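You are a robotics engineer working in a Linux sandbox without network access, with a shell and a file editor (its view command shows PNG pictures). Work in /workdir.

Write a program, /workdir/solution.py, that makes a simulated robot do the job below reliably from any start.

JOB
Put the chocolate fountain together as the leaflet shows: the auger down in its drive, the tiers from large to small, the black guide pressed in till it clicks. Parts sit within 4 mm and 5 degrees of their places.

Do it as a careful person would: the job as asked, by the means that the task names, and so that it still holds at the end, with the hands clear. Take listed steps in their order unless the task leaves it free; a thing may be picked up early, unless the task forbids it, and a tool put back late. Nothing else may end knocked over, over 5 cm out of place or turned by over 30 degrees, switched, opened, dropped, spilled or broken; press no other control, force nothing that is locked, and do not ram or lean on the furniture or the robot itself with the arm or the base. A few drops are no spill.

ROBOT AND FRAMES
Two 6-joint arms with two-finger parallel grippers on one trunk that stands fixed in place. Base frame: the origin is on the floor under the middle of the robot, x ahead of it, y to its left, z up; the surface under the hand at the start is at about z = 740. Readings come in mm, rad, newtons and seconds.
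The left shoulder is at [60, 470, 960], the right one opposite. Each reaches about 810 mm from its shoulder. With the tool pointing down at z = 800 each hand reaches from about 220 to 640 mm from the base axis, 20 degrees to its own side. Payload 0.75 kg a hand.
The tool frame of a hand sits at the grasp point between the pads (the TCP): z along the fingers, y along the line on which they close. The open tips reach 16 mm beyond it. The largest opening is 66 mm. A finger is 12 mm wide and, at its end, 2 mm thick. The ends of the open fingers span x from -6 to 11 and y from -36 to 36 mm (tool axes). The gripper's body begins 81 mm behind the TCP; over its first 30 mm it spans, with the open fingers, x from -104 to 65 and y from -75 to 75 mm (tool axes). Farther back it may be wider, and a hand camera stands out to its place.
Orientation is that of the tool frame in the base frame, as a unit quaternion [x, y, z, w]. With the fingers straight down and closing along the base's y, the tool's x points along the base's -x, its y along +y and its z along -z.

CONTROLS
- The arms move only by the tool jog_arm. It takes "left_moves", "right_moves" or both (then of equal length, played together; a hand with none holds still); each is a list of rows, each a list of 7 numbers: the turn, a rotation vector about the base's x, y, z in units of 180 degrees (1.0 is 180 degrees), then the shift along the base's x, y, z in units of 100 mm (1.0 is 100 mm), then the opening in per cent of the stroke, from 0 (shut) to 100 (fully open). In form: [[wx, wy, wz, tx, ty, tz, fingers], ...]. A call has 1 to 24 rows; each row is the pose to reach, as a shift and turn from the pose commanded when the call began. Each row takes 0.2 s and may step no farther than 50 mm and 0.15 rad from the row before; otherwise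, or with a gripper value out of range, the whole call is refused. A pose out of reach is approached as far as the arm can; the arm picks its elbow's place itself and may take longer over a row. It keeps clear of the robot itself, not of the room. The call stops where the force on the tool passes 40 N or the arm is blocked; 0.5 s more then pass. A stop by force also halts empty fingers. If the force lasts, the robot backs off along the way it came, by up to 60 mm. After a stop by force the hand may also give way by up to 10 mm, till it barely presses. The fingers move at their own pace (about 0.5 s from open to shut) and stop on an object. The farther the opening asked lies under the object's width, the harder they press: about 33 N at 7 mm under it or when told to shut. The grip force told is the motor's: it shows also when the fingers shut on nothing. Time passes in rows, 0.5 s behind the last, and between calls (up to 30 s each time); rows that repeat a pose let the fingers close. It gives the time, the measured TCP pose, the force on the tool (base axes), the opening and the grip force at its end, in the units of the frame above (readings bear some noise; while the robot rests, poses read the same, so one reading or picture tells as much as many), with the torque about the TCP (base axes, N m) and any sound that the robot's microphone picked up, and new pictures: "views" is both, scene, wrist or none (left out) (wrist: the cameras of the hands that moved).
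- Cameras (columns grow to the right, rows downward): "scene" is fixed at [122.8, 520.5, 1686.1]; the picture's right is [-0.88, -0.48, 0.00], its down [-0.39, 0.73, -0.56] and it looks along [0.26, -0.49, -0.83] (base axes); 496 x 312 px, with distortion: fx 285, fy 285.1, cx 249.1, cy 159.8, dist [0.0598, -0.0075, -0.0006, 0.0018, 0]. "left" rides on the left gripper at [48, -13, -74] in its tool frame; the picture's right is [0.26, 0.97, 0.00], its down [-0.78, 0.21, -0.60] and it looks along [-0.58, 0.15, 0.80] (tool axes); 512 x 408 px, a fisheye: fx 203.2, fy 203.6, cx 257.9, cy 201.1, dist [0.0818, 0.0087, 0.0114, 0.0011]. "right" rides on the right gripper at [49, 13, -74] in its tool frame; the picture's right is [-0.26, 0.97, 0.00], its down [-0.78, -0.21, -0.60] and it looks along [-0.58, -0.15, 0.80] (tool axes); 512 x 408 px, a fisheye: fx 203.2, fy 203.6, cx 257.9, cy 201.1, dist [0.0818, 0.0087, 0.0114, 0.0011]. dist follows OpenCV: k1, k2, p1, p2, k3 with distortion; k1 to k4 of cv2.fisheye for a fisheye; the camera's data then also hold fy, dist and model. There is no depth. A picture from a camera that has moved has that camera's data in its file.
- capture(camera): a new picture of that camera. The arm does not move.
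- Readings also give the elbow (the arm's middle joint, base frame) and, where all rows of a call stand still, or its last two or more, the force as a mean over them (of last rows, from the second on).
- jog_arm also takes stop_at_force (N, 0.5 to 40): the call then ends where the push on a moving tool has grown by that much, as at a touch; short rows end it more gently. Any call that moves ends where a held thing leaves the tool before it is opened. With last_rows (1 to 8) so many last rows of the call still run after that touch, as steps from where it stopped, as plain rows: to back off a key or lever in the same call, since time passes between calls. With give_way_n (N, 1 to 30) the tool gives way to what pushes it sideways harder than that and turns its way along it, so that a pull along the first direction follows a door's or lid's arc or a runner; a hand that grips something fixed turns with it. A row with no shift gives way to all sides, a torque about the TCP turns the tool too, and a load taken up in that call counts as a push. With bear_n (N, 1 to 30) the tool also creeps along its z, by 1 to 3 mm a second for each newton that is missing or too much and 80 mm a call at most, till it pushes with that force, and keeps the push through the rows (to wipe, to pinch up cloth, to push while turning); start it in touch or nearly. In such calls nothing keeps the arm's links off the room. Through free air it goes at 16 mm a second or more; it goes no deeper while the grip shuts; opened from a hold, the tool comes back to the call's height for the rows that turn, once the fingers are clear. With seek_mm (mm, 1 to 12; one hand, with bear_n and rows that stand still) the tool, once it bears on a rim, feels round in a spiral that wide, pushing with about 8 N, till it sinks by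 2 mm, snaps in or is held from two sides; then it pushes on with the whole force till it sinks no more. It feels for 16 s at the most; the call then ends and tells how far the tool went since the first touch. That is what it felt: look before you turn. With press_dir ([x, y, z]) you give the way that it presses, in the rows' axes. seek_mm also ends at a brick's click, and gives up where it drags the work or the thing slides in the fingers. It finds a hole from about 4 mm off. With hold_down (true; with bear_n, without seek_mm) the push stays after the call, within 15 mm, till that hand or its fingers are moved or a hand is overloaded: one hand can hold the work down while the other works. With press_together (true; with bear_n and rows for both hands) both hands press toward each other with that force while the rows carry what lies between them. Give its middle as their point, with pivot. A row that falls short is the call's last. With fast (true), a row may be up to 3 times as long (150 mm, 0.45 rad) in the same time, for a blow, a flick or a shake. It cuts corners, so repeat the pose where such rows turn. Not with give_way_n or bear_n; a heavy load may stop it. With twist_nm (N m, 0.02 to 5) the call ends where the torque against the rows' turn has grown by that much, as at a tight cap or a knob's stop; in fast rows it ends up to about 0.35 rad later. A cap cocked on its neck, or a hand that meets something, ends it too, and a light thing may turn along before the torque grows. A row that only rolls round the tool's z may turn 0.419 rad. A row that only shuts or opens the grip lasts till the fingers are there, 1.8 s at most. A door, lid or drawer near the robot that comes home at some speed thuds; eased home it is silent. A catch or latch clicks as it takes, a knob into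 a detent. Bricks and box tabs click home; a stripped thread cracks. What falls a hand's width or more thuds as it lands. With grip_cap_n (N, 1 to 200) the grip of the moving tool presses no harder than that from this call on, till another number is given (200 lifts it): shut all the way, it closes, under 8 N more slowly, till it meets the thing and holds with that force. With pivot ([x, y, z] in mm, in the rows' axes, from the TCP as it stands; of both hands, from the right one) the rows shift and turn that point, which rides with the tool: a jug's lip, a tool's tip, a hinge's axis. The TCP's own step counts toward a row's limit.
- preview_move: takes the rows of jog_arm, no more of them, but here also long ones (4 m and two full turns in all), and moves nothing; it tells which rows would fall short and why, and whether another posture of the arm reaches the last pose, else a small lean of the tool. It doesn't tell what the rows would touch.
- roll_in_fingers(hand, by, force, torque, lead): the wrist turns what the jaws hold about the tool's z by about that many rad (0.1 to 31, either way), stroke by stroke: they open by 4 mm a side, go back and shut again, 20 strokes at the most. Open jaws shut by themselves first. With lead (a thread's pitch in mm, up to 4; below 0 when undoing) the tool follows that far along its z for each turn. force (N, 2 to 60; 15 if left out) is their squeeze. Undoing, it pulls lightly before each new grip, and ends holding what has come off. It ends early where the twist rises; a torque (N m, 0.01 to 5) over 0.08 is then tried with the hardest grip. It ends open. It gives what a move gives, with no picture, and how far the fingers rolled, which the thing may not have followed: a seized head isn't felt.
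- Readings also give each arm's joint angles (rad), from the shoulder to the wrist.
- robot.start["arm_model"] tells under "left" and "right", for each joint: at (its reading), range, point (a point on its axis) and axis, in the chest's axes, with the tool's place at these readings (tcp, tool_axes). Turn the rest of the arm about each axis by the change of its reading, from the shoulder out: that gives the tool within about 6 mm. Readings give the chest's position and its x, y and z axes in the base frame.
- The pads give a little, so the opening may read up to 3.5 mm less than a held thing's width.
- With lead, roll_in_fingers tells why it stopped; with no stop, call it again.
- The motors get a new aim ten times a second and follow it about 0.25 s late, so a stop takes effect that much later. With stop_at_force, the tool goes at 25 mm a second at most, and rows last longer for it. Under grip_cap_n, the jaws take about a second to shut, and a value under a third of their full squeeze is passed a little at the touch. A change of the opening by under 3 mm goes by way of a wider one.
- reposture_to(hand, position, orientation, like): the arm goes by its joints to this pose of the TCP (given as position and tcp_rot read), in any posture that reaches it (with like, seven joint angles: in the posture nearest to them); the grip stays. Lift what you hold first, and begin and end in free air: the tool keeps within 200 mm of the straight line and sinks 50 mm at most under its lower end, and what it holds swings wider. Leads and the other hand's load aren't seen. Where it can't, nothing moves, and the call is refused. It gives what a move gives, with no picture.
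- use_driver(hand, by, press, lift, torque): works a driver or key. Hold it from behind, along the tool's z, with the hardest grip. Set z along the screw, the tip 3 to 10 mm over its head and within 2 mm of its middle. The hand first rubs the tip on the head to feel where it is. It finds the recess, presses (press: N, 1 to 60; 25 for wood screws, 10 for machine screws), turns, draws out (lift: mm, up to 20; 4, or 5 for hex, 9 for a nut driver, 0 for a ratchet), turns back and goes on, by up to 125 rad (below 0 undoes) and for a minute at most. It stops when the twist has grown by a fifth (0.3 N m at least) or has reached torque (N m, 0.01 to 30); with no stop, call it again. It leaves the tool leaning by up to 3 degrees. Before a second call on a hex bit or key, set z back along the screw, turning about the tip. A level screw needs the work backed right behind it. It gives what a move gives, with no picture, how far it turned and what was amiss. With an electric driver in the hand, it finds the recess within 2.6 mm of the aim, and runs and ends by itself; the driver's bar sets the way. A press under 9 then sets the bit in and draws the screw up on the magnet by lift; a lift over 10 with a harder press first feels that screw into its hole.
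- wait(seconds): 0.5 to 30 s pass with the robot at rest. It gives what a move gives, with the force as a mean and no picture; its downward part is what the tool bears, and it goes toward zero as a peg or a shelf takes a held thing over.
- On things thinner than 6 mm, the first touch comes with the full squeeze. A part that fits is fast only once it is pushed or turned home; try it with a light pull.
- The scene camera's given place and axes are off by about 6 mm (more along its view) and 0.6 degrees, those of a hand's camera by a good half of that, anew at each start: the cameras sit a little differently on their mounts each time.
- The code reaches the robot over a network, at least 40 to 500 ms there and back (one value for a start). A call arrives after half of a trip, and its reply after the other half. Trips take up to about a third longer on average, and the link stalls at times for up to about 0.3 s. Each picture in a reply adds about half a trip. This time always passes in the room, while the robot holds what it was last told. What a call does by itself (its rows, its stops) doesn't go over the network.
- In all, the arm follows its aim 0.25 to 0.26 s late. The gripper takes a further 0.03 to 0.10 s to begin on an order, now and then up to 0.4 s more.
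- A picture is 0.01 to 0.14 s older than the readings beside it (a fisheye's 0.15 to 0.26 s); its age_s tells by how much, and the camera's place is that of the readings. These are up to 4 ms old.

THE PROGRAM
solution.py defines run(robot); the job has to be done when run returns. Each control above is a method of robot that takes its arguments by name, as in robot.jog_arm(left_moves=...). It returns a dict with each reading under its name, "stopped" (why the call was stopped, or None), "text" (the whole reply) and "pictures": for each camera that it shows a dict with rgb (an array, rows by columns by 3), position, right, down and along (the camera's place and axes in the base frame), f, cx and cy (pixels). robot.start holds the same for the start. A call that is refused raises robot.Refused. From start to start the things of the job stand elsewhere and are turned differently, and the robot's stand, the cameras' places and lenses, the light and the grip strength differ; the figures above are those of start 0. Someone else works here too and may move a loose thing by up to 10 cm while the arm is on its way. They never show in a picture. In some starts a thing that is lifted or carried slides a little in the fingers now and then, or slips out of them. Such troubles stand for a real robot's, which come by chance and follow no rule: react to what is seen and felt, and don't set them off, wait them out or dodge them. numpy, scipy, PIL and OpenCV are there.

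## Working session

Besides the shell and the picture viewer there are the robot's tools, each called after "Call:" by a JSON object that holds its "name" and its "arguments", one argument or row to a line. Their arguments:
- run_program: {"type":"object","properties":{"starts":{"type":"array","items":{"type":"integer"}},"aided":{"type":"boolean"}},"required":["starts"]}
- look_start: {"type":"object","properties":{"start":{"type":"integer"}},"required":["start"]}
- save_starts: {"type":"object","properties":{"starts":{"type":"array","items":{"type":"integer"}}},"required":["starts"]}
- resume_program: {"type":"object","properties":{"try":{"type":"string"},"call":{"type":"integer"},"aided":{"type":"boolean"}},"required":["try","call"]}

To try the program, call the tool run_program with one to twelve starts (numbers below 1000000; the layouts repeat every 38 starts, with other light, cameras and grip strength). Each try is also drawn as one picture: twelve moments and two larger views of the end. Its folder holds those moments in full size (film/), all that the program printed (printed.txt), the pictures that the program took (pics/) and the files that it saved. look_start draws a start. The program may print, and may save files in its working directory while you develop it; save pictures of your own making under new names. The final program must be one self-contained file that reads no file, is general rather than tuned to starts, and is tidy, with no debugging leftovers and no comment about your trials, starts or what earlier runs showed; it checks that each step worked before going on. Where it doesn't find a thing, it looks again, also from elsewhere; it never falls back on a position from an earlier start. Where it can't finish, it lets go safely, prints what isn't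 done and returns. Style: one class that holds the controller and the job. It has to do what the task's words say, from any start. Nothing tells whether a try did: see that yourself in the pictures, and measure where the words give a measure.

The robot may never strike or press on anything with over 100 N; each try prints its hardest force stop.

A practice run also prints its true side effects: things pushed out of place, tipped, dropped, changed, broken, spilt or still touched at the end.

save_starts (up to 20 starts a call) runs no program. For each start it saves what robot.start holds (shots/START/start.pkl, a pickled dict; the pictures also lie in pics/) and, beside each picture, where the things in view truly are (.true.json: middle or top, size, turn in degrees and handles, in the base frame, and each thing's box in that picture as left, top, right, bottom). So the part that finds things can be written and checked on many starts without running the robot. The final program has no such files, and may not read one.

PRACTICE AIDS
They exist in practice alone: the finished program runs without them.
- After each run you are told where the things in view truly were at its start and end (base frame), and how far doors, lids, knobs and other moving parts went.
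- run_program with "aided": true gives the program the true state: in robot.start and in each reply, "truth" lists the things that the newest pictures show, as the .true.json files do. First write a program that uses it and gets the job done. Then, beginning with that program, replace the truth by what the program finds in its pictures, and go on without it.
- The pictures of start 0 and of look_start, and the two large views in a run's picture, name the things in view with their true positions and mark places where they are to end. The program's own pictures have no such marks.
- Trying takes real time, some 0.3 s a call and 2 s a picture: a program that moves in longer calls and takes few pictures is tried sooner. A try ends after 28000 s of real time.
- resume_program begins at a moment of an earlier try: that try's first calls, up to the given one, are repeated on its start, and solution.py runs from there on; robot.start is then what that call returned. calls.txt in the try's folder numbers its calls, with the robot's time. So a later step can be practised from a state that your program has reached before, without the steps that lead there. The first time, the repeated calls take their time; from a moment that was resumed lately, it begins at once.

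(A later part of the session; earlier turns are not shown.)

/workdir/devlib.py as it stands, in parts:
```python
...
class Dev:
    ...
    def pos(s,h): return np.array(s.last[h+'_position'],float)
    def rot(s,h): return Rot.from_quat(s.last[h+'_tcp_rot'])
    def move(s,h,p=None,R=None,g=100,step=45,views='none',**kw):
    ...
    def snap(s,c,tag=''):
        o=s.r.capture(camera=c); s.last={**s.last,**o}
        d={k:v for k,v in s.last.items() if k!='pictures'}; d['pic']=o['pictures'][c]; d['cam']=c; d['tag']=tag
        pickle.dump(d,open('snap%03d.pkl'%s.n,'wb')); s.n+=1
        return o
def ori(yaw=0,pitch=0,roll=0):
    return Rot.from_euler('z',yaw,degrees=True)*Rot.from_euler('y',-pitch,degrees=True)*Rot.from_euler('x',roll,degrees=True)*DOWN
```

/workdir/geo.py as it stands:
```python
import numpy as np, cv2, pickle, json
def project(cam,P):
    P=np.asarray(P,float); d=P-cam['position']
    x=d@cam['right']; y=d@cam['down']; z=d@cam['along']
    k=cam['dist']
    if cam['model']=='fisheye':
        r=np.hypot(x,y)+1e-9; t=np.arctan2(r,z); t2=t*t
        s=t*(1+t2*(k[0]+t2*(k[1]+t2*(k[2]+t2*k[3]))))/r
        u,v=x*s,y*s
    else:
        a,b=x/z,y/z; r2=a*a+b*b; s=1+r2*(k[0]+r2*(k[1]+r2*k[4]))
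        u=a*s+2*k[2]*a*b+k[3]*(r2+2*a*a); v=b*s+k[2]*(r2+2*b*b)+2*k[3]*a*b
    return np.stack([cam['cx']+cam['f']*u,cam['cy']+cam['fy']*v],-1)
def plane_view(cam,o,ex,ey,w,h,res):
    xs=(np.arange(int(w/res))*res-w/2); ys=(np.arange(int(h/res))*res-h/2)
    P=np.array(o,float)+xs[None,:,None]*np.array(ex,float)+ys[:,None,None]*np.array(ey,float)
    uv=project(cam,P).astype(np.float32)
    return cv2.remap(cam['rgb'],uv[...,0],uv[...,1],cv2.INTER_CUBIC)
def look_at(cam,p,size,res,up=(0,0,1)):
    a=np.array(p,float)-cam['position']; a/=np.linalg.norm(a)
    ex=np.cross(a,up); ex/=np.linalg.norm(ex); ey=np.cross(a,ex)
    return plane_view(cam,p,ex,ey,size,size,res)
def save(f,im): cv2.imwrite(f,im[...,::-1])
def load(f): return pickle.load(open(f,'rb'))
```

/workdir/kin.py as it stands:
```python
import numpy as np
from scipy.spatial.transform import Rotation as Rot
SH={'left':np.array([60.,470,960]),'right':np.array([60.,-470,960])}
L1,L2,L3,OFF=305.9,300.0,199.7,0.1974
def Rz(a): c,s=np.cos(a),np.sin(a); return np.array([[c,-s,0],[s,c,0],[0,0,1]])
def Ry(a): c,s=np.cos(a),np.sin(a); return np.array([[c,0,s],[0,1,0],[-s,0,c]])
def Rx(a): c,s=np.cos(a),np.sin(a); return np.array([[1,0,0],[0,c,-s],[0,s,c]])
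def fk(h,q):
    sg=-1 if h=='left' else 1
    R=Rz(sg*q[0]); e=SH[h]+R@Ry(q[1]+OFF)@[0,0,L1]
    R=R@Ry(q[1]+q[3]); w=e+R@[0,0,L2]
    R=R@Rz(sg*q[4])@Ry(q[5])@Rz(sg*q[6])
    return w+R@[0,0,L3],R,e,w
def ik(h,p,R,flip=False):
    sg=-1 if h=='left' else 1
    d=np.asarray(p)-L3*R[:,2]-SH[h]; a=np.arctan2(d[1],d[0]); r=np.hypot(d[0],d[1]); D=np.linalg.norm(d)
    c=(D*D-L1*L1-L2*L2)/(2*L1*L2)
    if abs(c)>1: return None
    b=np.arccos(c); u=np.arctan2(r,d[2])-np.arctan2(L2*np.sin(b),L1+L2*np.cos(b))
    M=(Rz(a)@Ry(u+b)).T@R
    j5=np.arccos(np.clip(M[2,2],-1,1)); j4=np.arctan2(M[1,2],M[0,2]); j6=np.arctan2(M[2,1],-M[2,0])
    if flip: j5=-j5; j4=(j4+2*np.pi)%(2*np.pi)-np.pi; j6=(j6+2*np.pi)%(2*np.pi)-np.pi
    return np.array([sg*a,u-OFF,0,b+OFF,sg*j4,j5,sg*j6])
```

View /workdir/v/a.png

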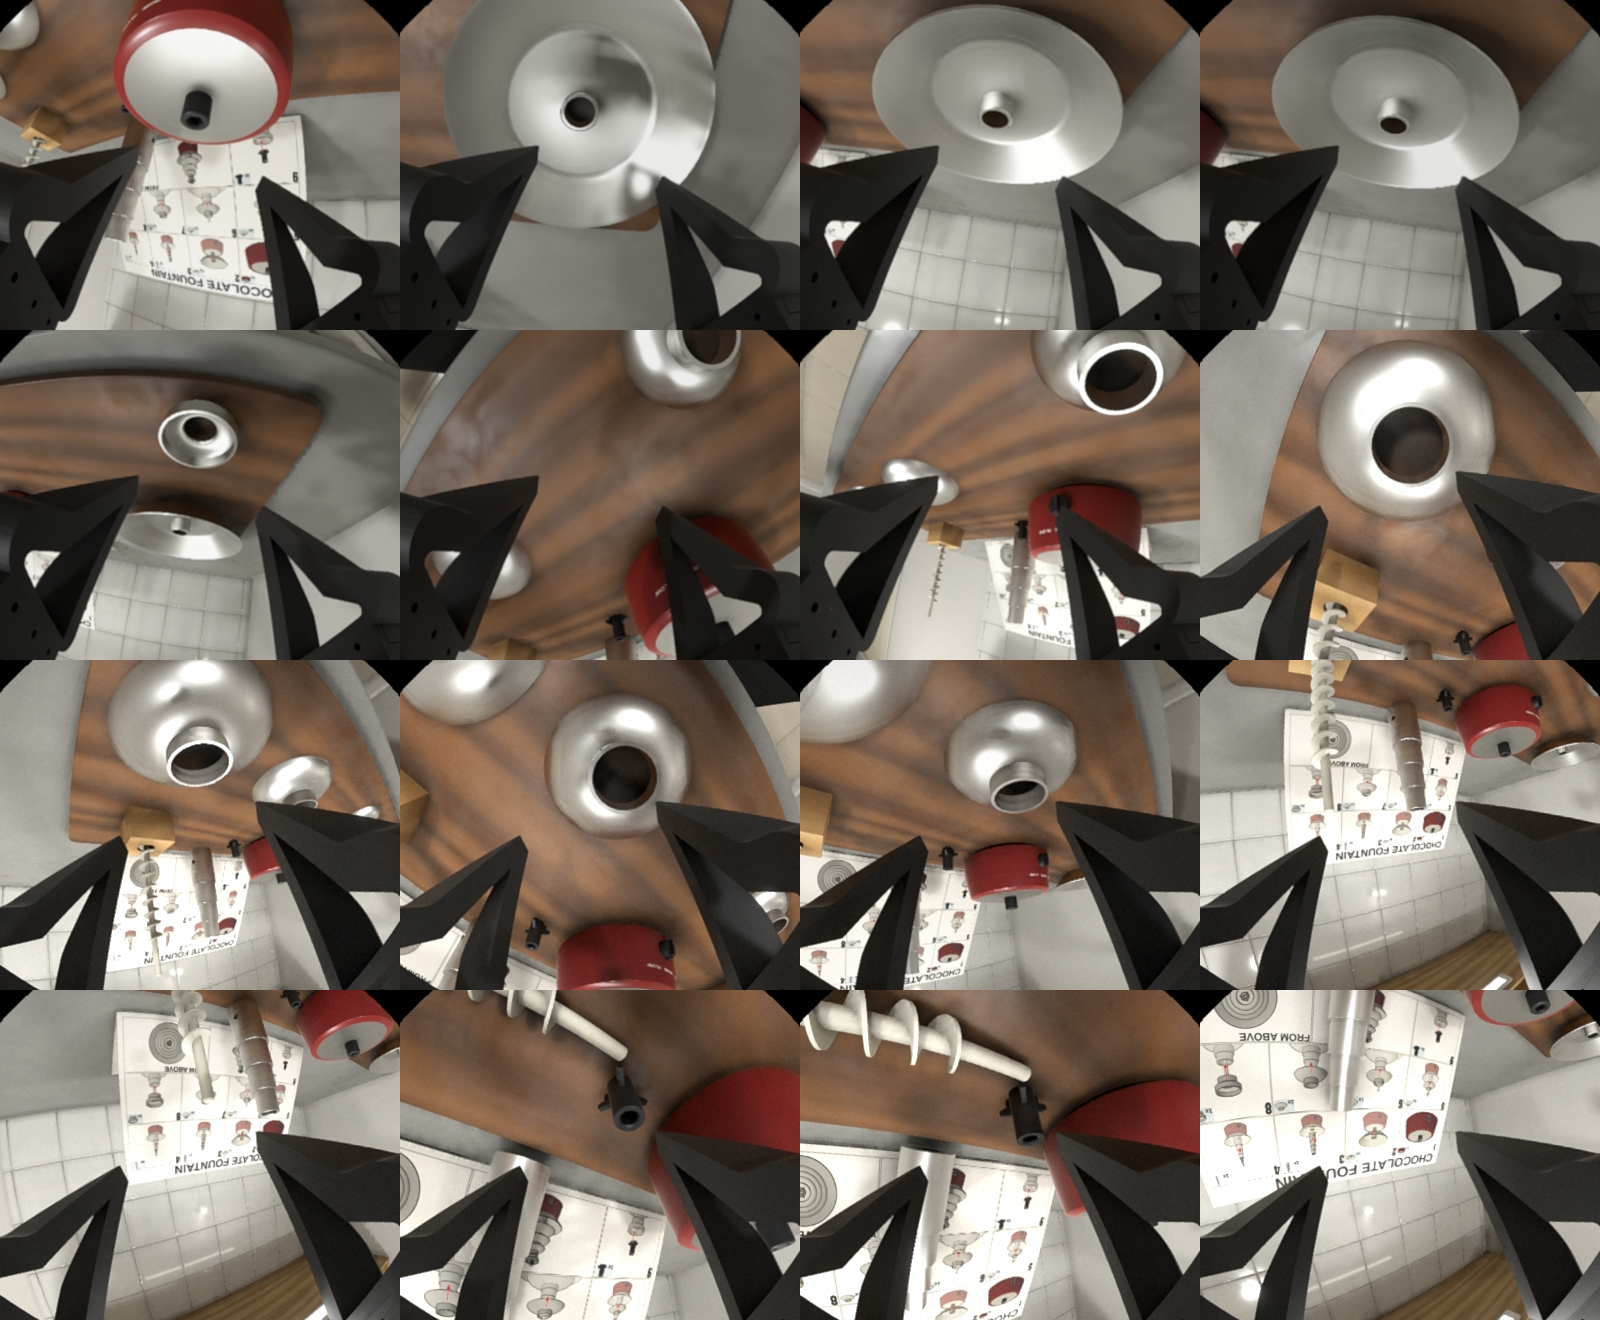

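```bash
cd /workdir; cat >> geo.py <<'E'
def unproject(cam,uv):
    uv=np.asarray(uv,float); a=(uv[...,0]-cam['cx'])/cam['f']; b=(uv[...,1]-cam['cy'])/cam['fy']; k=cam['dist']
    if cam['model']=='fisheye':
        rd=np.hypot(a,b)+1e-12; t=rd.copy()
        for _ in range(12):
            t2=t*t; t=t-(t*(1+t2*(k[0]+t2*(k[1]+t2*(k[2]+t2*k[3]))))-rd)/(1+t2*(3*k[0]+t2*(5*k[1]+t2*(7*k[2]+9*t2*k[3]))))
        x,y,z=np.sin(t)*a/rd,np.sin(t)*b/rd,np.cos(t)
    else:
        x,y=a.copy(),b.copy()
        for _ in range(10):
            r2=x*x+y*y; s=1+r2*(k[0]+r2*(k[1]+r2*k[4]))
            x,y=(a-2*k[2]*x*y-k[3]*(r2+2*x*x))/s,(b-k[2]*(r2+2*y*y)-2*k[3]*x*y)/s
        z=np.ones_like(x)
    d=x[...,None]*cam['right']+y[...,None]*cam['down']+z[...,None]*cam['along']
    return d/np.linalg.norm(d,axis=-1,keepdims=True)
def zoom(cam,uv,fov,n=500,gamma=1):
    d=unproject(cam,uv); s=2*np.tan(np.radians(fov/2))*100
    im=look_at(cam,cam['position']+100*d,s,s/n*0.99999)
    return (255*(im/255.)**gamma).astype(np.uint8)[:n,:n]
E
python3 - <<'E'
from geo import *
C=lambda i: load(f'runs/006_start4/snap{i:03d}.pkl')['pic']
ims=[zoom(C(0),(258,105),20,gamma=.5),zoom(C(1),(240,110),20),zoom(C(2),(255,105),20),zoom(C(4),(258,103),28),
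zoom(C(8),(258,98),28),zoom(C(10),(280,125),28),zoom(C(13),(285,110),24,gamma=.5),zoom(C(14),(285,125),24,gamma=.5)]
save('v/a.png',np.vstack([np.hstack(ims[4*k:4*k+4]) for k in range(2)]))
for i in [3,11,12,15]: print([l for l in load(f'runs/006_start4/snap{i:03d}.pkl').items() if 'reach' in l[0] or 'angles' in l[0]])
E
```

```text
[('left_joint angles', [0.075, 0.063, 0.0, 2.426, 0.951, 0.03, -0.995]), ('left hand out of reach, approached as far as the arm can', "row 1 (row 1: the arm can't take that pose from this posture; short by 23.0 mm and 0.122 rad)"), ('right_joint angles', [0.555, -0.307, 0.0, 1.813, 0.009, 1.641, 0.559])]
[('left_joint angles', [0.473, -0.309, 0.0, 1.784, -0.019, 1.646, 0.468]), ('right_joint angles', [0.614, -0.122, 0.0, 2.225, 0.26, 0.017, -0.295]), ('right hand out of reach, approached as far as the arm can', "row 1 (row 1: the arm can't take that pose from this posture; short by 35.0 mm and 0.105 rad)")]
[('left_joint angles', [0.473, -0.311, 0.0, 1.784, -0.019, 1.646, 0.468]), ('right_joint angles', [0.471, -0.075, 0.0, 2.168, 1.196, 0.033, -1.216]), ('right hand out of reach, approached as far as the arm can', "row 1 (row 1: the arm can't take that pose from this posture; short by 33.0 mm and 0.0 rad)")]
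[('left_joint angles', [0.473, -0.312, 0.0, 1.784, -0.019, 1.646, 0.468]), ('right_joint angles', [0.651, 0.354, 0.0, 1.648, 0.44, 0.026, -0.45]), ('right hand out of reach, approached as far as the arm can', "row 1 (row 1: the arm can't take that pose from this posture; short by 30.0 mm and 0.017 rad)")]
```

View /workdir/v/a.png

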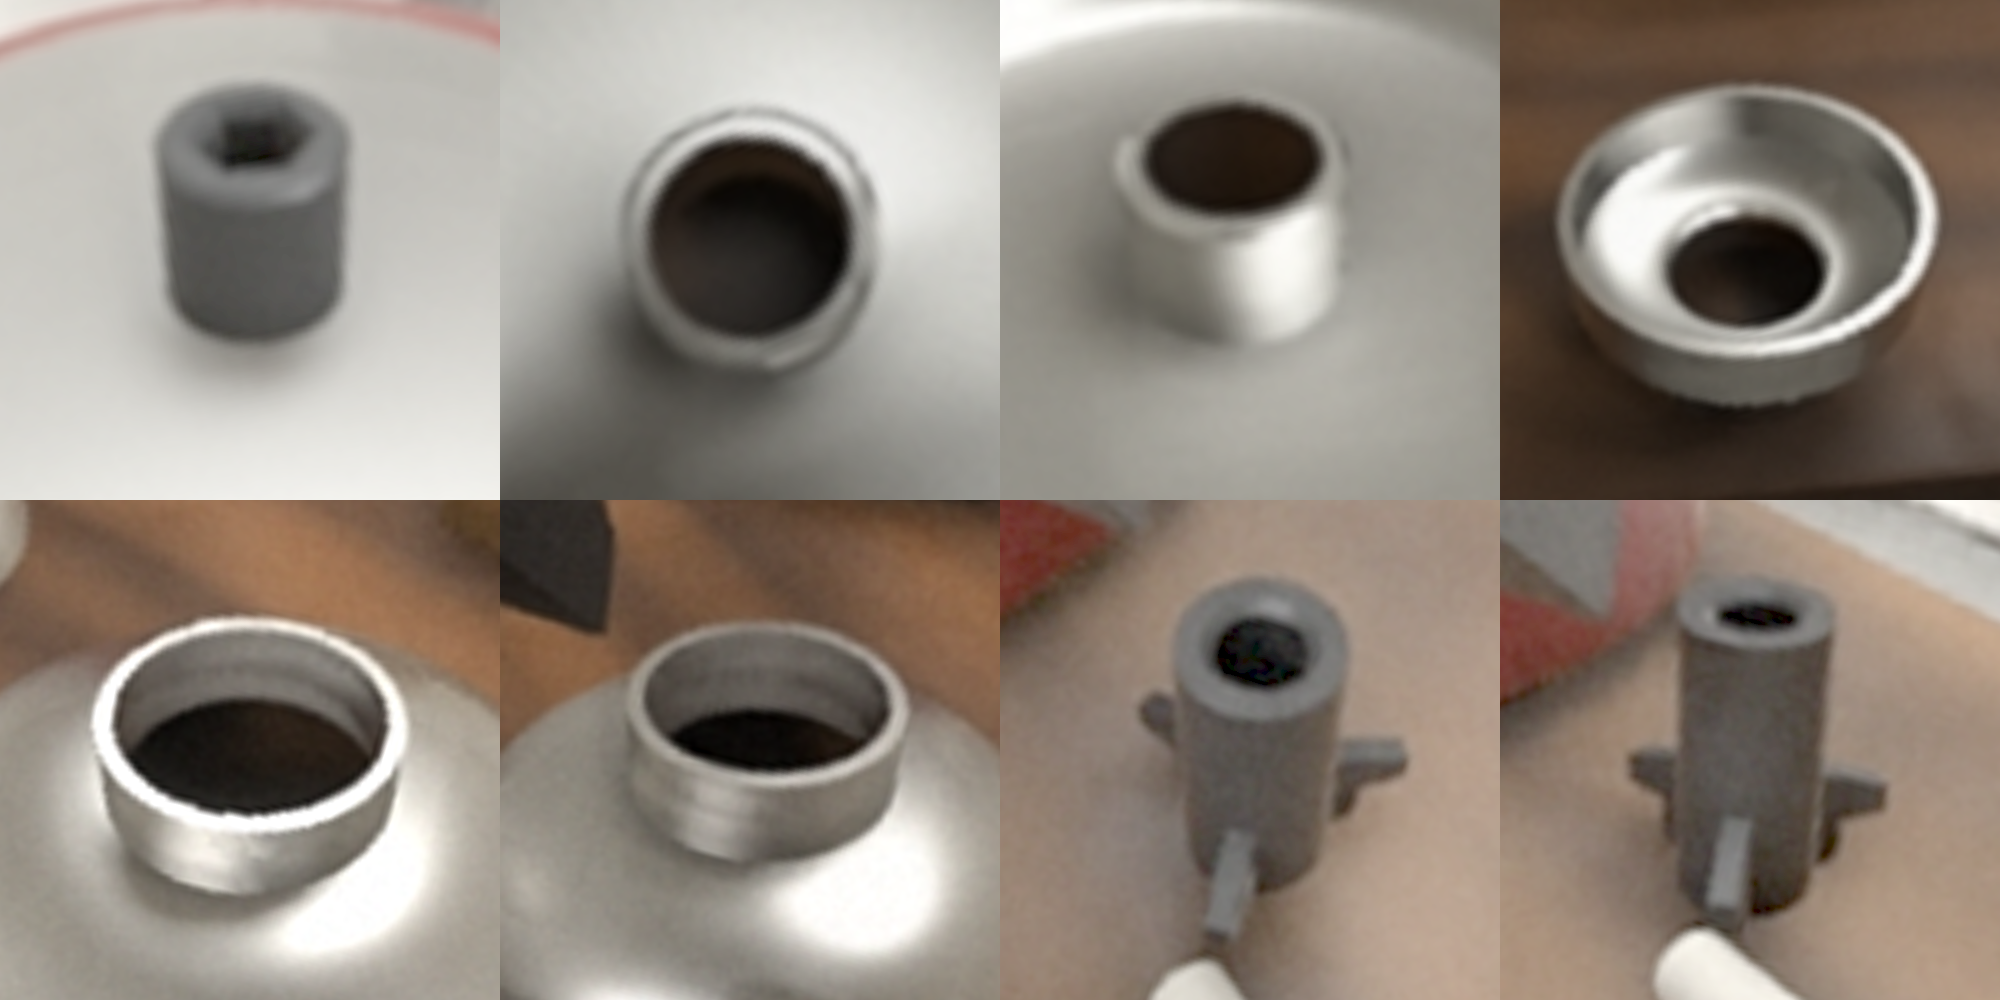

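```bash
cd /workdir
cat > fitlib.py <<'E'
import numpy as np, cv2
from scipy.spatial.transform import Rotation as Rot
from geo import project, unproject
def rv(w): return Rot.from_rotvec(w).as_matrix()
def hidden(prof,P,C):
    """P (N,3), C (3,) in the body frame: does the body lie between them"""
    D=C-P; L=np.linalg.norm(D,axis=1,keepdims=True); D=D/L
    a,b=prof[:-1],prof[1:]; dr=(b-a)[:,0]; dz=(b-a)[:,1]; dz=np.where(np.abs(dz)<1e-3,1e-3,dz)
    u0=(P[:,2:3]-a[:,1])/dz; u1=D[:,2:3]/dz
    r0=a[:,0]+dr*u0; r1=dr*u1
    A=(D[:,:2]**2).sum(1)[:,None]-r1*r1; B=(P[:,:2]*D[:,:2]).sum(1)[:,None]-r0*r1; Cc=(P[:,:2]**2).sum(1)[:,None]-r0*r0
    disc=B*B-A*Cc; s=np.sqrt(np.maximum(disc,0)); A=np.where(np.abs(A)<1e-12,1e-12,A)
    out=np.zeros(len(P),bool)
    for t in ((-B-s)/A,(-B+s)/A):
        u=u0+u1*t
        out|=((disc>0)&(t>0.05)&(t<L)&(u>=0)&(u<=1)).any(1)
    return out
def outline(prof,crease,C,step):
    """samples as (segment index + fraction, angle, is_line); profile runs up the outside (solid on its left)"""
    d=np.diff(prof,axis=0); ln=np.linalg.norm(d,axis=1); nr,nz=d[:,1]/ln,-d[:,0]/ln
    rho,ph=np.hypot(C[0],C[1])+1e-9,np.arctan2(C[1],C[0])
    k=(nr*prof[:-1,0]+nz*(prof[:-1,1]-C[2]))
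    S=[]
    for i in range(len(prof)):
        r=prof[i,0]
        if r>0.5 and crease[i]>=0:
            n=max(12,int(2*np.pi*r/step)); a=np.arange(n)*2*np.pi/n
            if 0<i<len(prof)-1:
                f0=nr[i-1]*rho*np.cos(a)>k[i-1]; f1=nr[i]*rho*np.cos(a)>k[i]
                sil=f0!=f1; a=a[sil|((crease[i]>0)&f0)]
            S+=[(i,x+ph,0) for x in a]
        if i<len(prof)-1 and abs(nr[i])*rho>abs(k[i]) and max(prof[i,0],prof[i+1,0])>0.5:
            a=np.arccos(k[i]/(nr[i]*rho)); n=int(round(ln[i]/step))
            S+=[(i+(j+.5)/n,ph+s*a,1) for j in range(n) for s in (-1,1)]
    return np.array(S)
def points(prof,S,lift=0.0):
    i=np.arange(len(prof)); r=np.interp(S[:,0],i,prof[:,0]); z=np.interp(S[:,0],i,prof[:,1])
    d=np.diff(prof,axis=0); d/=np.linalg.norm(d,axis=1,keepdims=True)
    j=np.minimum(S[:,0].astype(int),len(d)-1); c,s=np.cos(S[:,1]),np.sin(S[:,1])
    if lift:
        m=np.where(S[:,2:3]>0,d[j],d[j]+d[np.maximum(j-1,0)]); m/=np.linalg.norm(m,axis=1,keepdims=True)+1e-9
        r=r+lift*m[:,1]; z=z-lift*m[:,0]
    T=np.where(S[:,2:3]>0,np.c_[d[j,0]*c,d[j,0]*s,d[j,1]],np.c_[-s,c,0*c])
    return np.c_[r*c,r*s,z],T
def prep(cam,sig=0.7):
    key='img%.1f'%sig
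    if key not in cam: cam[key]=cv2.GaussianBlur(np.sqrt(cam['rgb'].astype(np.float32)/255+0.02),(0,0),sig)
    return cam[key]
def sample(img,uv):
    uv=uv.astype(np.float32); return cv2.remap(img,uv[...,0],uv[...,1],cv2.INTER_CUBIC,borderMode=cv2.BORDER_REPLICATE)
def visible(cam,items,px=3.0):
    out=[]
    for (prof,cr,R,t) in items:
        C=R.T@(cam['position']-t); dist=np.linalg.norm(C-[0,0,prof[:,1].mean()])
        S=outline(prof,cr,C,px*dist/cam['f']); P,_=points(prof,S,0.25); W=P@R.T+t; ok=np.ones(len(S),bool)
        for (p2,_,R2,t2) in items: ok&=~hidden(p2,(W-t2)@R2,R2.T@(cam['position']-t2))
        uv=project(cam,W); h,w=cam['rgb'].shape[:2]
        ok&=(uv[:,0]>2)&(uv[:,0]<w-3)&(uv[:,1]>2)&(uv[:,1]<h-3)
        if 'mask' in cam:
            ij=np.clip(np.round(uv).astype(int),0,[w-1,h-1]); ok&=~cam['mask'][ij[:,1],ij[:,0]]
        out.append(S[ok])
    return out
def pix(cam,items,SS,normals=False):
    P=[];T=[]
    for (prof,cr,R,t),S in zip(items,SS):
        p,tt=points(prof,S); P.append(p@R.T+t); T.append(tt@R.T)
    P=np.vstack(P); uv=project(cam,P)
    if not normals: return uv
    d=project(cam,P+0.05*np.vstack(T))-uv; d/=np.linalg.norm(d,axis=1,keepdims=True)+1e-12
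    return uv,np.c_[d[:,1],-d[:,0]]
def strength(cam,uv,n,R,ds=0.25,sig=0.7):
    s=np.arange(-R,R+ds/2,ds); img=prep(cam,sig); Q=uv[:,None]+s[None,:,None]*n[:,None]; t=np.c_[-n[:,1],n[:,0]][:,None]
    g=sum(sample(img,Q+.5*n[:,None]+k*t)-sample(img,Q-.5*n[:,None]+k*t) for k in (-1,0,1))/3
    return s,np.sqrt((g*g).mean(-1))
def fit(model,x0,sigma,spreads=(4,3,2,1.5,1,1,.7,.7,.7),xinit=None):
    """model(x) -> list of (cam, items)"""
    x0=np.array(x0,float); x=x0.copy() if xinit is None else np.array(xinit,float); sigma=np.array(sigma,float)
    for sp in spreads:
        M=model(x); SS=[visible(c,it) for c,it in M]
        U=[pix(c,it,S,True) for (c,it),S in zip(M,SS)]
        uv=np.vstack([u[0] for u in U]); n=np.vstack([u[1] for u in U])
        J=[]
        for k in range(len(x)):
            y=x.copy(); y[k]+=sigma[k]*1e-3
            J.append(((np.vstack([pix(c,it,S) for (c,it),S in zip(model(y),SS)])-uv)*n).sum(1)/1e-3)
        J=np.array(J).T
        Es=[strength(c,u[0],u[1],3*sp+1) for (c,it),u in zip(M,U)]; s=Es[0][0]; E=np.vstack([e[1] for e in Es])
        pk=(E[:,1:-1]>E[:,:-2])&(E[:,1:-1]>=E[:,2:])
        off=np.clip((E[:,2:]-E[:,:-2])/(2*(2*E[:,1:-1]-E[:,2:]-E[:,:-2])+1e-9),-.5,.5)*(s[1]-s[0])+s[1:-1]
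        W0=pk*E[:,1:-1]**2/(E[:,1:-1]**2+0.03**2)
        d=np.zeros(len(x)); 
        for it in range(8):
            r=off-(J@d)[:,None]; w=W0*np.exp(-.5*(r/sp)**2); tot=w.sum(1); wt=tot/(tot+0.25)
            tgt=(w*off).sum(1)/(tot+1e-9); wt2=wt/(sp*sp)
            H=J.T@(J*wt2[:,None])+np.eye(len(x))
            d=np.linalg.solve(H,J.T@(wt2*tgt)-(x-x0)/sigma)
        x=x+d*sigma
    return x,np.sqrt(np.diag(np.linalg.inv(H)))*sigma,np.minimum(tot,1).mean()
def draw(cam,items,scale=4,pad=15,size=None,gamma=0.7):
    uv=pix(cam,items,visible(cam,items)); h,w=cam['rgb'].shape[:2]
    c=(uv.min(0)+uv.max(0))/2; half=(uv.max(0)-uv.min(0)).max()/2+pad
    if size: scale=size/(2*half)
    size=size or int(2*half*scale); A=np.array([[scale,0,size/2-scale*c[0]],[0,scale,size/2-scale*c[1]]])
    im=cv2.warpAffine((255*(cam['rgb']/255.)**gamma).astype(np.uint8),A,(size,size),flags=cv2.INTER_CUBIC)
    for p in uv@A[:,:2].T+A[:,2]: cv2.circle(im,(int(p[0]*16),int(p[1]*16)),20,(0,255,0),-1,cv2.LINE_AA,4)
    return im
def tile(ims,cols):
    while len(ims)%cols: ims=ims+[0*ims[0]]
    return np.vstack([np.hstack(ims[k:k+cols]) for k in range(0,len(ims),cols)])
def finger_mask(cam):
    g=cv2.GaussianBlur(cam['rgb'].max(2),(0,0),1.5)<62
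    g=cv2.morphologyEx(g.astype(np.uint8),cv2.MORPH_OPEN,np.ones((7,7),np.uint8))
    n,lab=cv2.connectedComponents(g); keep=set(lab[330:].ravel())|{lab[3,3],lab[3,-4]}; keep.discard(0)
    cam['mask']=cv2.dilate(np.isin(lab,list(keep)).astype(np.uint8),np.ones((7,7),np.uint8))>0
E
cat > g1.py <<'E'
from fitlib import *; from geo import *
def C(i):
    c=load(f'runs/006_start4/snap{i:03d}.pkl')['pic']; finger_mask(c); return c
def onplane(c,uv,z):
    d=unproject(c,uv); return c['position']+d*(z-c['position'][2])/d[2]
def tier(Ro,H,p):
    ro,ri,hc=p[:3]
    return np.array([[ri,hc-3],[Ro-1,0],[Ro,0.5],[ro+(Ro-ro)*.8,hc*p[3]],[ro+(Ro-ro)*.5,hc*p[4]],[ro,hc],[ro,H],[ri,H],[ri,hc-3]]),[-1,-1,1,0,0,-1,1,1,-1]
def basin(p):
    rf,ro,ri,h,zf=p
    return np.array([[ri,0],[rf,0],[97,37],[96.5,38],[rf,zf],[ro,zf],[ro,h],[ri,h],[ri,0]]),[-1,0,0,1,1,-1,1,1,-1]
def crown(p):
    h1,r1,ri,hi,ro=p
    return np.array([[ro-2,0],[ro,0],[ro,h1-10],[27,h1],[27,28],[r1,28],[r1,h1+1],[ri,hi],[ri,hi-3]]),[-1,0,0,0,1,1,-1,1,-1]
def base(p):
    rt,zt,rp,rq,rc=p
    return np.array([[0,3],[79,3],[rt,zt-3],[rp+2,zt],[rp,zt],[rq,zt],[rq,96],[rq-1,97],[0,97]]),[-1,0,0,0,1,0,0,0,-1]
ims=[]
for name,f,p0,sg,views in [('large',lambda p:tier(71,41,p),[25,22,28,.45,.78],[2,2,3,.1,.1],[(7,(270,113),41),(8,(259,100),41)]),
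  ('middle',lambda p:tier(57,37,p),[22,19,25,.45,.78],[2,2,3,.1,.1],[(9,(285,118),37),(10,(279,132),37)]),
  ('basin',basin,[56,13,10.5,20,2],[3,2,2,3,1],[(1,(239,112),20),(2,(255,118),20),(3,(253,124),20)]),
  ('crown',crown,[18,25,11,11,16],[2,1,2,3,1],[(4,(258,105),28)]),
  ('base',base,[70,76,62,9.5,1],[3,3,3,2,1],[(0,(257,118),97)])]:
    cams=[C(v[0]) for v in views]; t0=[onplane(c,v[1],754+v[2])-[0,0,v[2]] for c,v in zip(cams,views)]
    def model(x,fix=False):
        pr,cr=f(x[:len(p0)]); out=[]
        for k,c in enumerate(cams):
            y=x[len(p0)+5*k:][:5]; R=rv([y[3],y[4],0]); h=np.array([0,0,views[k][2]]); out.append((c,[(pr,cr,R,t0[k]+h+y[:3]-R@h)]))
        return out
    x0=p0+[0]*5*len(cams)
    x,sd,q=fit(model,x0,list(np.array(sg)*.05)+[10,10,10,.05,.05]*len(cams),(6,5,4,3,3))
    x,sd,q=fit(model,x0,sg+[10,10,10,.05,.05]*len(cams),(3,3,2,2,1.5,1,1,1,.7,.7,.7),x)
    print(name,x[:5].round(2),sd[:5].round(2),q)
    for k,(c,it) in enumerate(model(x)): print('   ',it[0][3].round(1),np.degrees(x[5+5*k+3:][:2]).round(1)); ims.append(draw(c,it,size=600))
save('v/a.png',tile(ims,3))
E
time python3 g1.py
```

```text
large [22.81 22.87 28.98  0.51  0.78] [0.1  0.06 2.66 0.05 0.1 ] 0.4946489659401594
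    [ 353.9 -220.9  753.7] [-0.7 -1.3]
    [ 350.4 -232.1  755.9] [0.9 1.2]
middle [19.49 19.51 26.64  0.49  0.81] [0.1  0.07 2.07 0.04 0.06] 0.5564947976764775
    [360.7 -53.7 755.1] [ 0.7 -4. ]
    [356.8 -61.  761.5] [1.9 1. ]
basin [60.12 10.86 10.9  21.66  1.59] [0.05 0.11 0.1  0.19 0.11] 0.5124896766037969
    [490.8 414.  751.8] [-2.7 -0. ]
    [495.2 425.8 755.5] [-0.9 -0.8]
    [494.8 426.3 755.5] [-0.8 -0.9]
crown [17.18 27.11 11.57 13.69 16.04] [0.3  0.21 0.12 0.29 0.33] 0.7962579753597802
    [297.3 441.1 754.7] [-0.5 -0.6]
base [69.44 75.08 60.03 10.53  1.  ] [0.2  0.3  0.18 0.13 1.  ] 0.6689503903732997
    [527.4 101.8 754.5] [-1.3  0.5]
real	0m3.315s
user	0m3.219s
sys	0m0.177s
```

View /workdir/v/a.png

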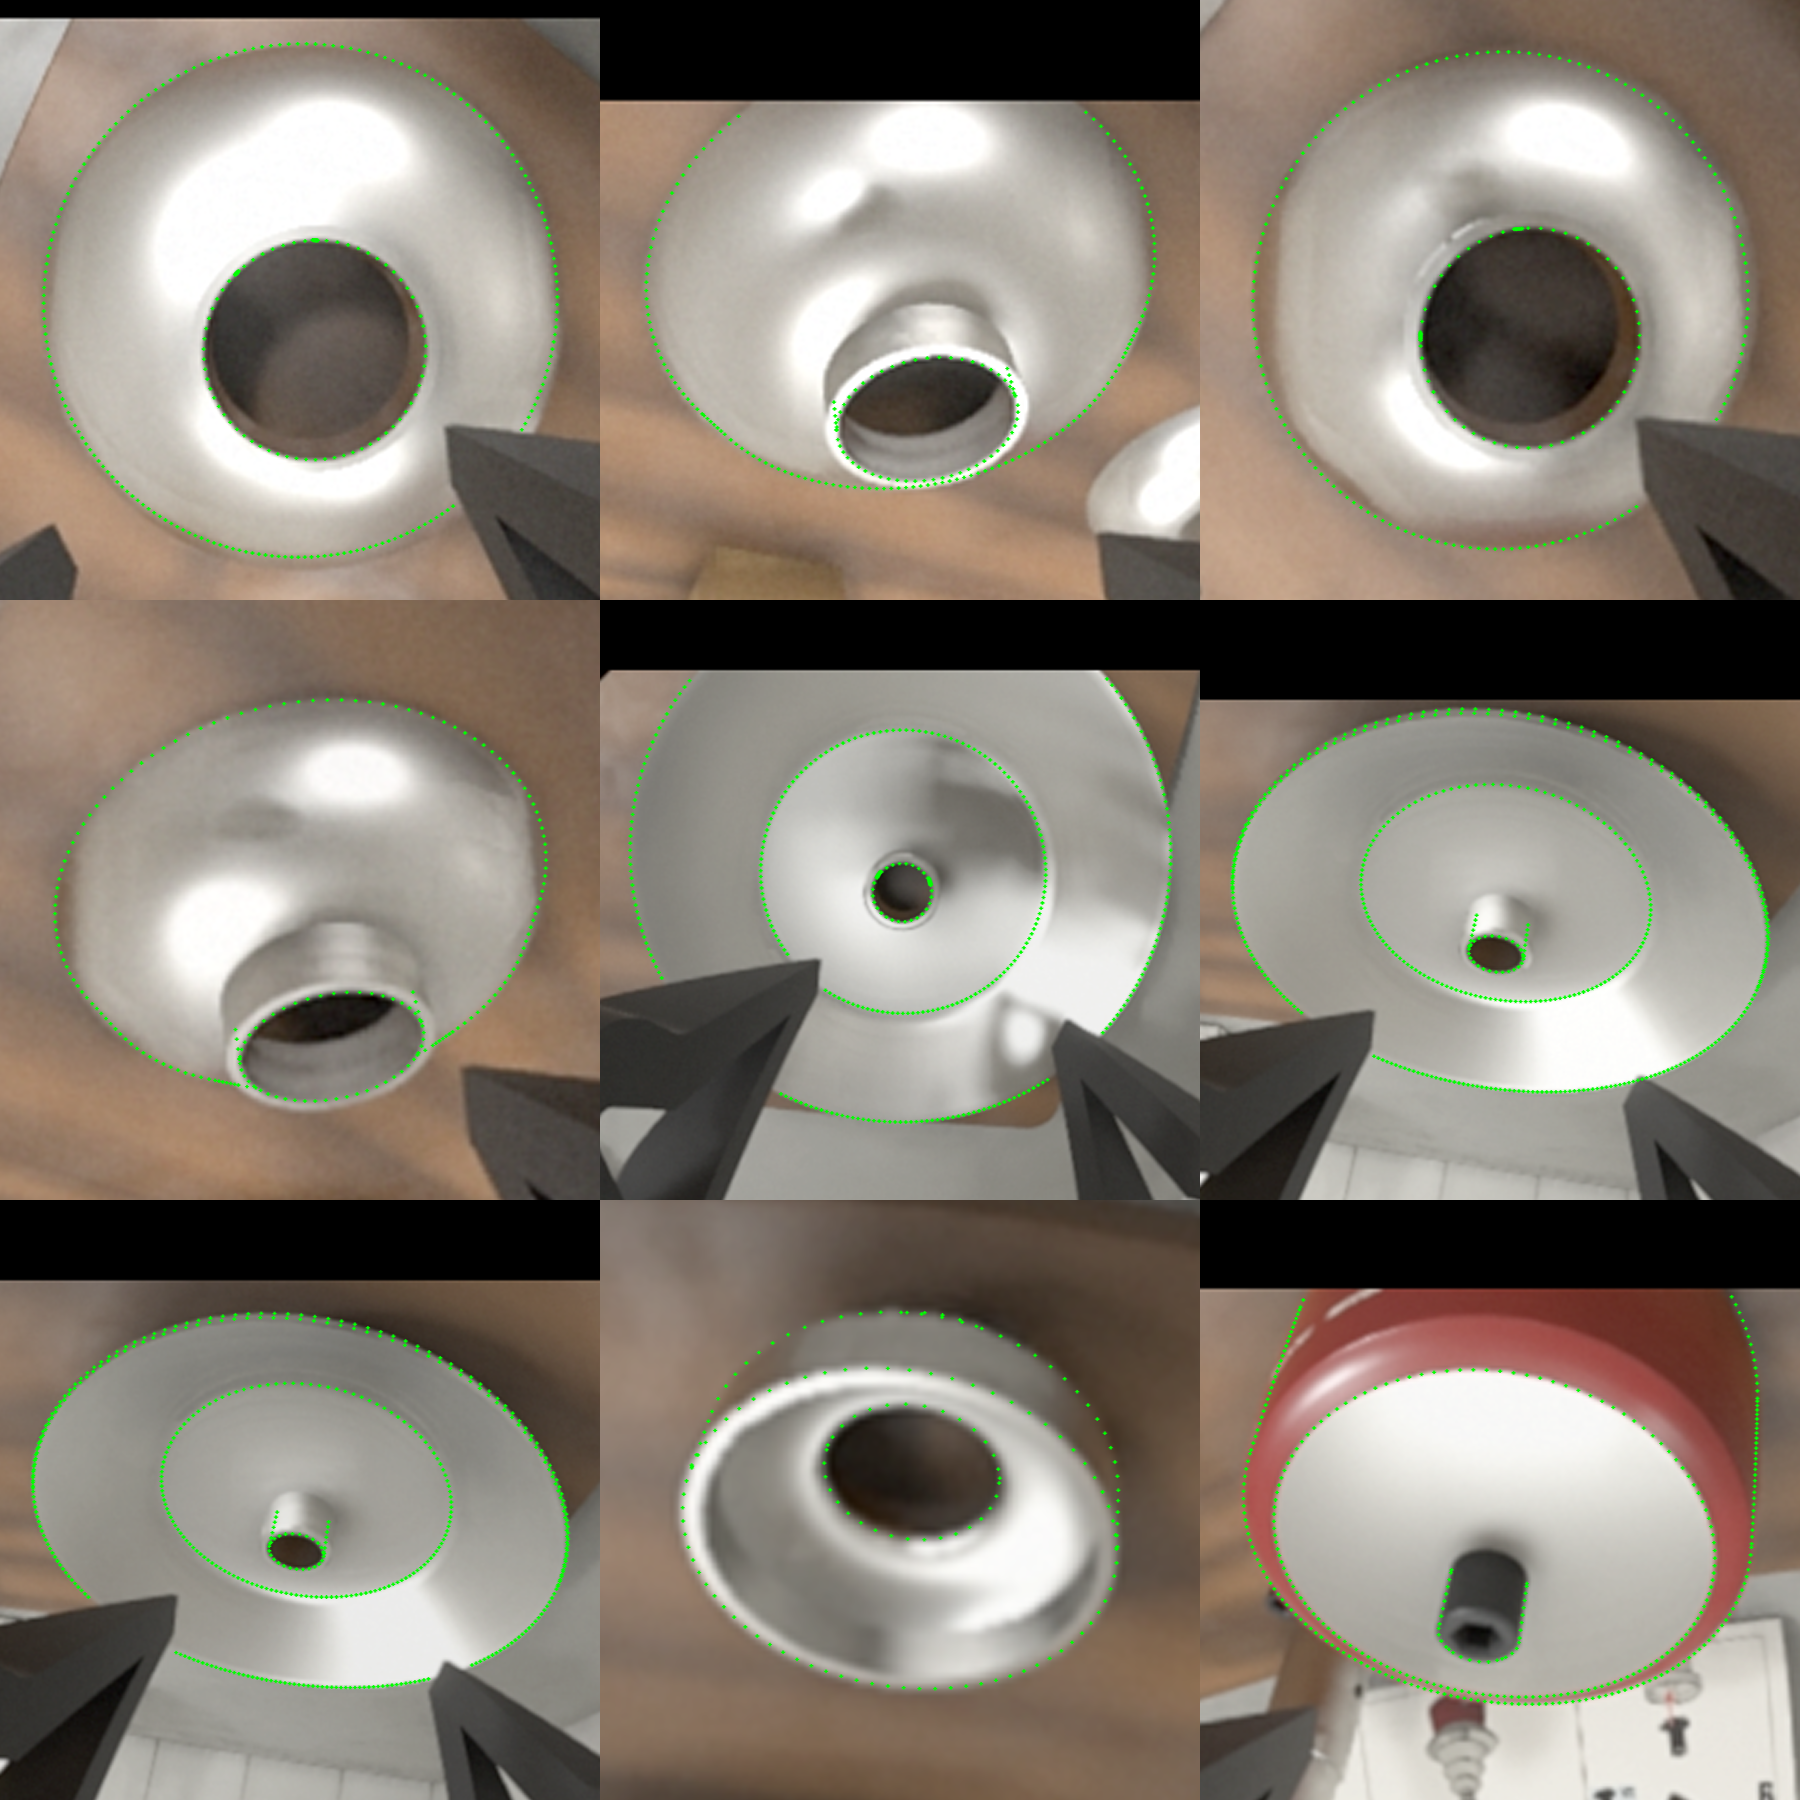

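```bash
cd /workdir
cat > solution.py <<'E'
import sys; sys.path.insert(0,'/workdir')
from devlib import *
from kin import *
def run(robot):
    d=Dev(robot)
    d.move('right',[330,-200,1100],ori(60,30))
    d.move('right',[380,-60,1120],ori(90,55))
    d.move('left',[380,170,1030],ori(0,0)); d.move('left',[380,170,1030],ori(0,0))
    d.snap('right')
    d.move('left',[380,170,1030],ori(-90,0)); d.snap('right')
    d.move('left',[380,170,1030],ori(90,0)); d.snap('right')
    d.move('left',[330,300,1000],ori(0,0))
    d.move('right',[330,-300,1000],ori(0,0))
    for g in [100,66,33,0]:
        d.last=robot.jog_arm(left_moves=[[0]*6+[g]]*3,right_moves=[[0]*6+[g]]*3); d.snap('left'); d.snap('right')
        print(d.last['left_gripper_width'],d.last['right_gripper_width'],d.last['left_finger_force'])
    d.move('left',[520,130,1050],ori(-36,55)); d.move('left',[517,103,960],ori(-38,55))
    p0=d.pos('left'); R0=d.rot('left'); cum=np.zeros(3)
    def st(v,rows=None):
        nonlocal cum
        cum=cum+v
        d.last=robot.jog_arm(left_moves=rows or [[0,0,0]+list(np.array(v)/100)+[100]])
        print(cum,(d.pos('left')-p0).round(1),np.degrees((d.rot('left')*R0.inv()).as_rotvec()).round(2),d.last['left_wrist_force'],d.last['t'])
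    st([0,0,0]); st([0,0,0])
    for ax in range(3):
        for s in [1]*6+[-1]*10+[1]*4:
            v=np.zeros(3); v[ax]=s*1.5; st(v)
        d.snap('left')
E
```

```text
(no output)
```

Call:
{"name": "run_program", "arguments": {
  "starts": [4],
  "aided": true
}}

```text
start 4: the program ran to its end; ended at 87 s after 90 calls; force stops 0; side effects: none; picture: runs/007_start4/film.png
truly, at the start (base frame, mm): fountain base middle [517.0, 103.0, 802.0], turned -90.0 degrees; fountain basin middle [489.0, 417.0, 773.0], turned -139.0 degrees; fountain column middle [608.0, -52.0, 846.0], turned 167.0 degrees; fountain auger middle [510.0, -212.0, 861.0], turned -90.0 degrees; large tier middle [353.0, -225.0, 775.0], turned 169.0 degrees; middle tier middle [359.0, -64.0, 772.0], turned 2.0 degrees; small tier middle [339.0, 97.0, 771.0], turned -83.0 degrees; fountain crown middle [291.0, 436.0, 768.0], turned 74.0 degrees; auger guide middle [543.0, -13.0, 771.0], turned -18.0 degrees; walnut serving board middle [438.0, 104.0, 747.0], turned -90.0 degrees; auger holder middle [510.0, -212.0, 776.0], turned -90.0 degrees
truly, at the end (base frame, mm): fountain base middle [517.0, 103.0, 802.0], turned -90.0 degrees; fountain basin middle [489.0, 417.0, 773.0], turned -139.0 degrees; fountain column middle [608.0, -52.0, 846.0], turned 167.0 degrees; fountain auger middle [510.0, -212.0, 861.0], turned -90.0 degrees; large tier middle [353.0, -225.0, 775.0], turned 169.0 degrees; middle tier middle [359.0, -64.0, 772.0], turned 2.0 degrees; small tier middle [339.0, 97.0, 771.0], turned -83.0 degrees; fountain crown middle [291.0, 436.0, 768.0], turned 74.0 degrees; auger guide middle [543.0, -13.0, 771.0], turned -18.0 degrees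; walnut serving board middle [438.0, 104.0, 747.0], turned -90.0 degrees; fountain leaflet middle [757.0, -27.0, 873.0], turned -89.0 degrees; auger holder middle [510.0, -212.0, 776.0], turned -90.0 degrees
-2.2, -1.7] 58.4
[0. 6. 0.] [ -3.7   6.  -19.9] [ 1.12  1.51 -0.1 ] [1.7, -0.6, -1.7] 59.4
[0.  4.5 0. ] [ -4.3   5.2 -19.7] [ 1.23  1.53 -0.01] [1.2, -0.9, -0.7] 60.2
[0. 3. 0.] [ -5.7   3.8 -19.2] [ 1.21  1.48 -0.05] [-1.0, 1.5, -1.8] 61.1
[0.  1.5 0. ] [ -5.6   3.1 -18.6] [ 1.16  1.33 -0.06] [-2.1, 2.2, -1.3] 61.9
[0. 0. 0.] [ -5.2   0.7 -16. ] [ 0.94  1.14 -0.26] [-2.6, 2.9, -2.0] 62.8
[ 0.  -1.5  0. ] [ -4.8  -1.6 -13.3] [ 0.63  0.87 -0.1 ] [-3.0, 2.7, -0.4] 63.6
[ 0. -3.  0.] [ -4.7  -2.7 -12.2] [ 0.74  0.72 -0.13] [-3.2, 3.2, -0.3] 64.5
[ 0.  -4.5  0. ] [ -4.8  -3.9 -11. ] [ 0.58  0.72 -0.11] [-2.9, 4.0, -0.5] 65.4
[ 0. -6.  0.] [-4.  -6.  -7.7] [ 0.4   0.51 -0.16] [-2.9, 3.6, -0.5] 66.2
[ 0.  -4.5  0. ] [-3.9 -6.1 -7.5] [ 0.46  0.38 -0.09] [-0.8, 1.0, 0.2] 67.1
[ 0. -3.  0.] [-4.  -6.1 -7.7] [ 0.45  0.5  -0.26] [1.4, -0.6, 0.6] 68.0
[ 0.  -1.5  0. ] [-3.6 -5.3 -8. ] [ 0.54  0.46 -0.21] [1.4, -2.2, 0.6] 68.8
[0. 0. 0.] [-3.9 -4.2 -9.6] [ 0.59  0.61 -0.19] [2.0, -2.2, 1.5] 69.7
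[0.  0.  1.5] [ -3.7  -3.4 -10. ] [ 0.63  0.54 -0.32] [1.5, -1.5, 0.4] 70.8
[0. 0. 3.] [ -4.   -3.1 -10.5] [ 0.71  0.78 -0.32] [0.7, -1.2, -0.8] 71.6
[0.  0.  4.5] [ -4.2  -3.  -10.7] [ 0.76  0.93 -0.31] [1.8, -1.1, 0.0] 72.5
[0. 0. 6.] [ -4.6  -2.8 -11.6] [ 0.99  1.12 -0.35] [-0.2, 0.2, -1.2] 73.4
[0.  0.  7.5] [ -4.9  -2.4 -12.1] [ 1.12  1.35 -0.45] [-0.2, -0.7, -1.7] 74.2
[0. 0. 9.] [ -5.3  -1.9 -12.4] [ 1.22  1.48 -0.29] [0.5, 0.3, -2.9] 75.1
[0.  0.  7.5] [ -5.3  -1.9 -12.1] [ 1.22  1.48 -0.29] [-0.2, -0.3, -2.1] 76.0
[0. 0. 6.] [ -5.   -2.1 -11.7] [ 1.2   1.43 -0.32] [1.1, -0.6, -0.9] 76.8
[0.  0.  4.5] [ -4.6  -2.1 -11.2] [ 1.08  1.25 -0.19] [1.2, -0.6, -0.7] 77.7
[0. 0. 3.] [ -4.4  -2.5 -10.2] [ 0.79  1.03 -0.32] [-0.6, -0.5, 0.9] 78.5
[0.  0.  1.5] [-3.7 -3.  -9.1] [ 0.71  0.78 -0.32] [0.9, -0.8, 1.0] 79.4
[0. 0. 0.] [-3.6 -3.1 -8.9] [ 0.63  0.7  -0.21] [1.0, -1.1, 0.9] 80.2
[ 0.   0.  -1.5] [-3.  -3.2 -8.6] [ 0.54  0.46 -0.21] [1.4, 0.5, 1.1] 81.1
[ 0.  0. -3.] [-3.4 -3.1 -9.3] [ 0.3   0.38 -0.32] [1.9, -1.5, 1.9] 82.0
[ 0.   0.  -4.5] [-3.9 -2.9 -9.8] [ 0.4   0.35 -0.27] [2.4, -2.1, 1.5] 82.8
[ 0.  0. -6.] [-3.8 -2.9 -9.7] [ 0.27  0.29 -0.31] [1.4, -0.9, 2.2] 83.7
[ 0.   0.  -4.5] [ -3.8  -2.8 -10. ] [ 0.3   0.38 -0.32] [1.6, -1.5, 1.3] 84.6
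[ 0.  0. -3.] [ -3.6  -2.8 -10.6] [ 0.3   0.38 -0.32] [0.7, -0.7, 0.2] 85.4
[ 0.   0.  -1.5] [ -4.2  -2.3 -11.3] [ 0.53  0.57 -0.37] [0.4, -0.7, 0.8] 86.3
[0. 0. 0.] [ -4.4  -1.9 -11.7] [ 0.77  0.65 -0.25] [-0.6, 0.7, 0.4] 87.1
```

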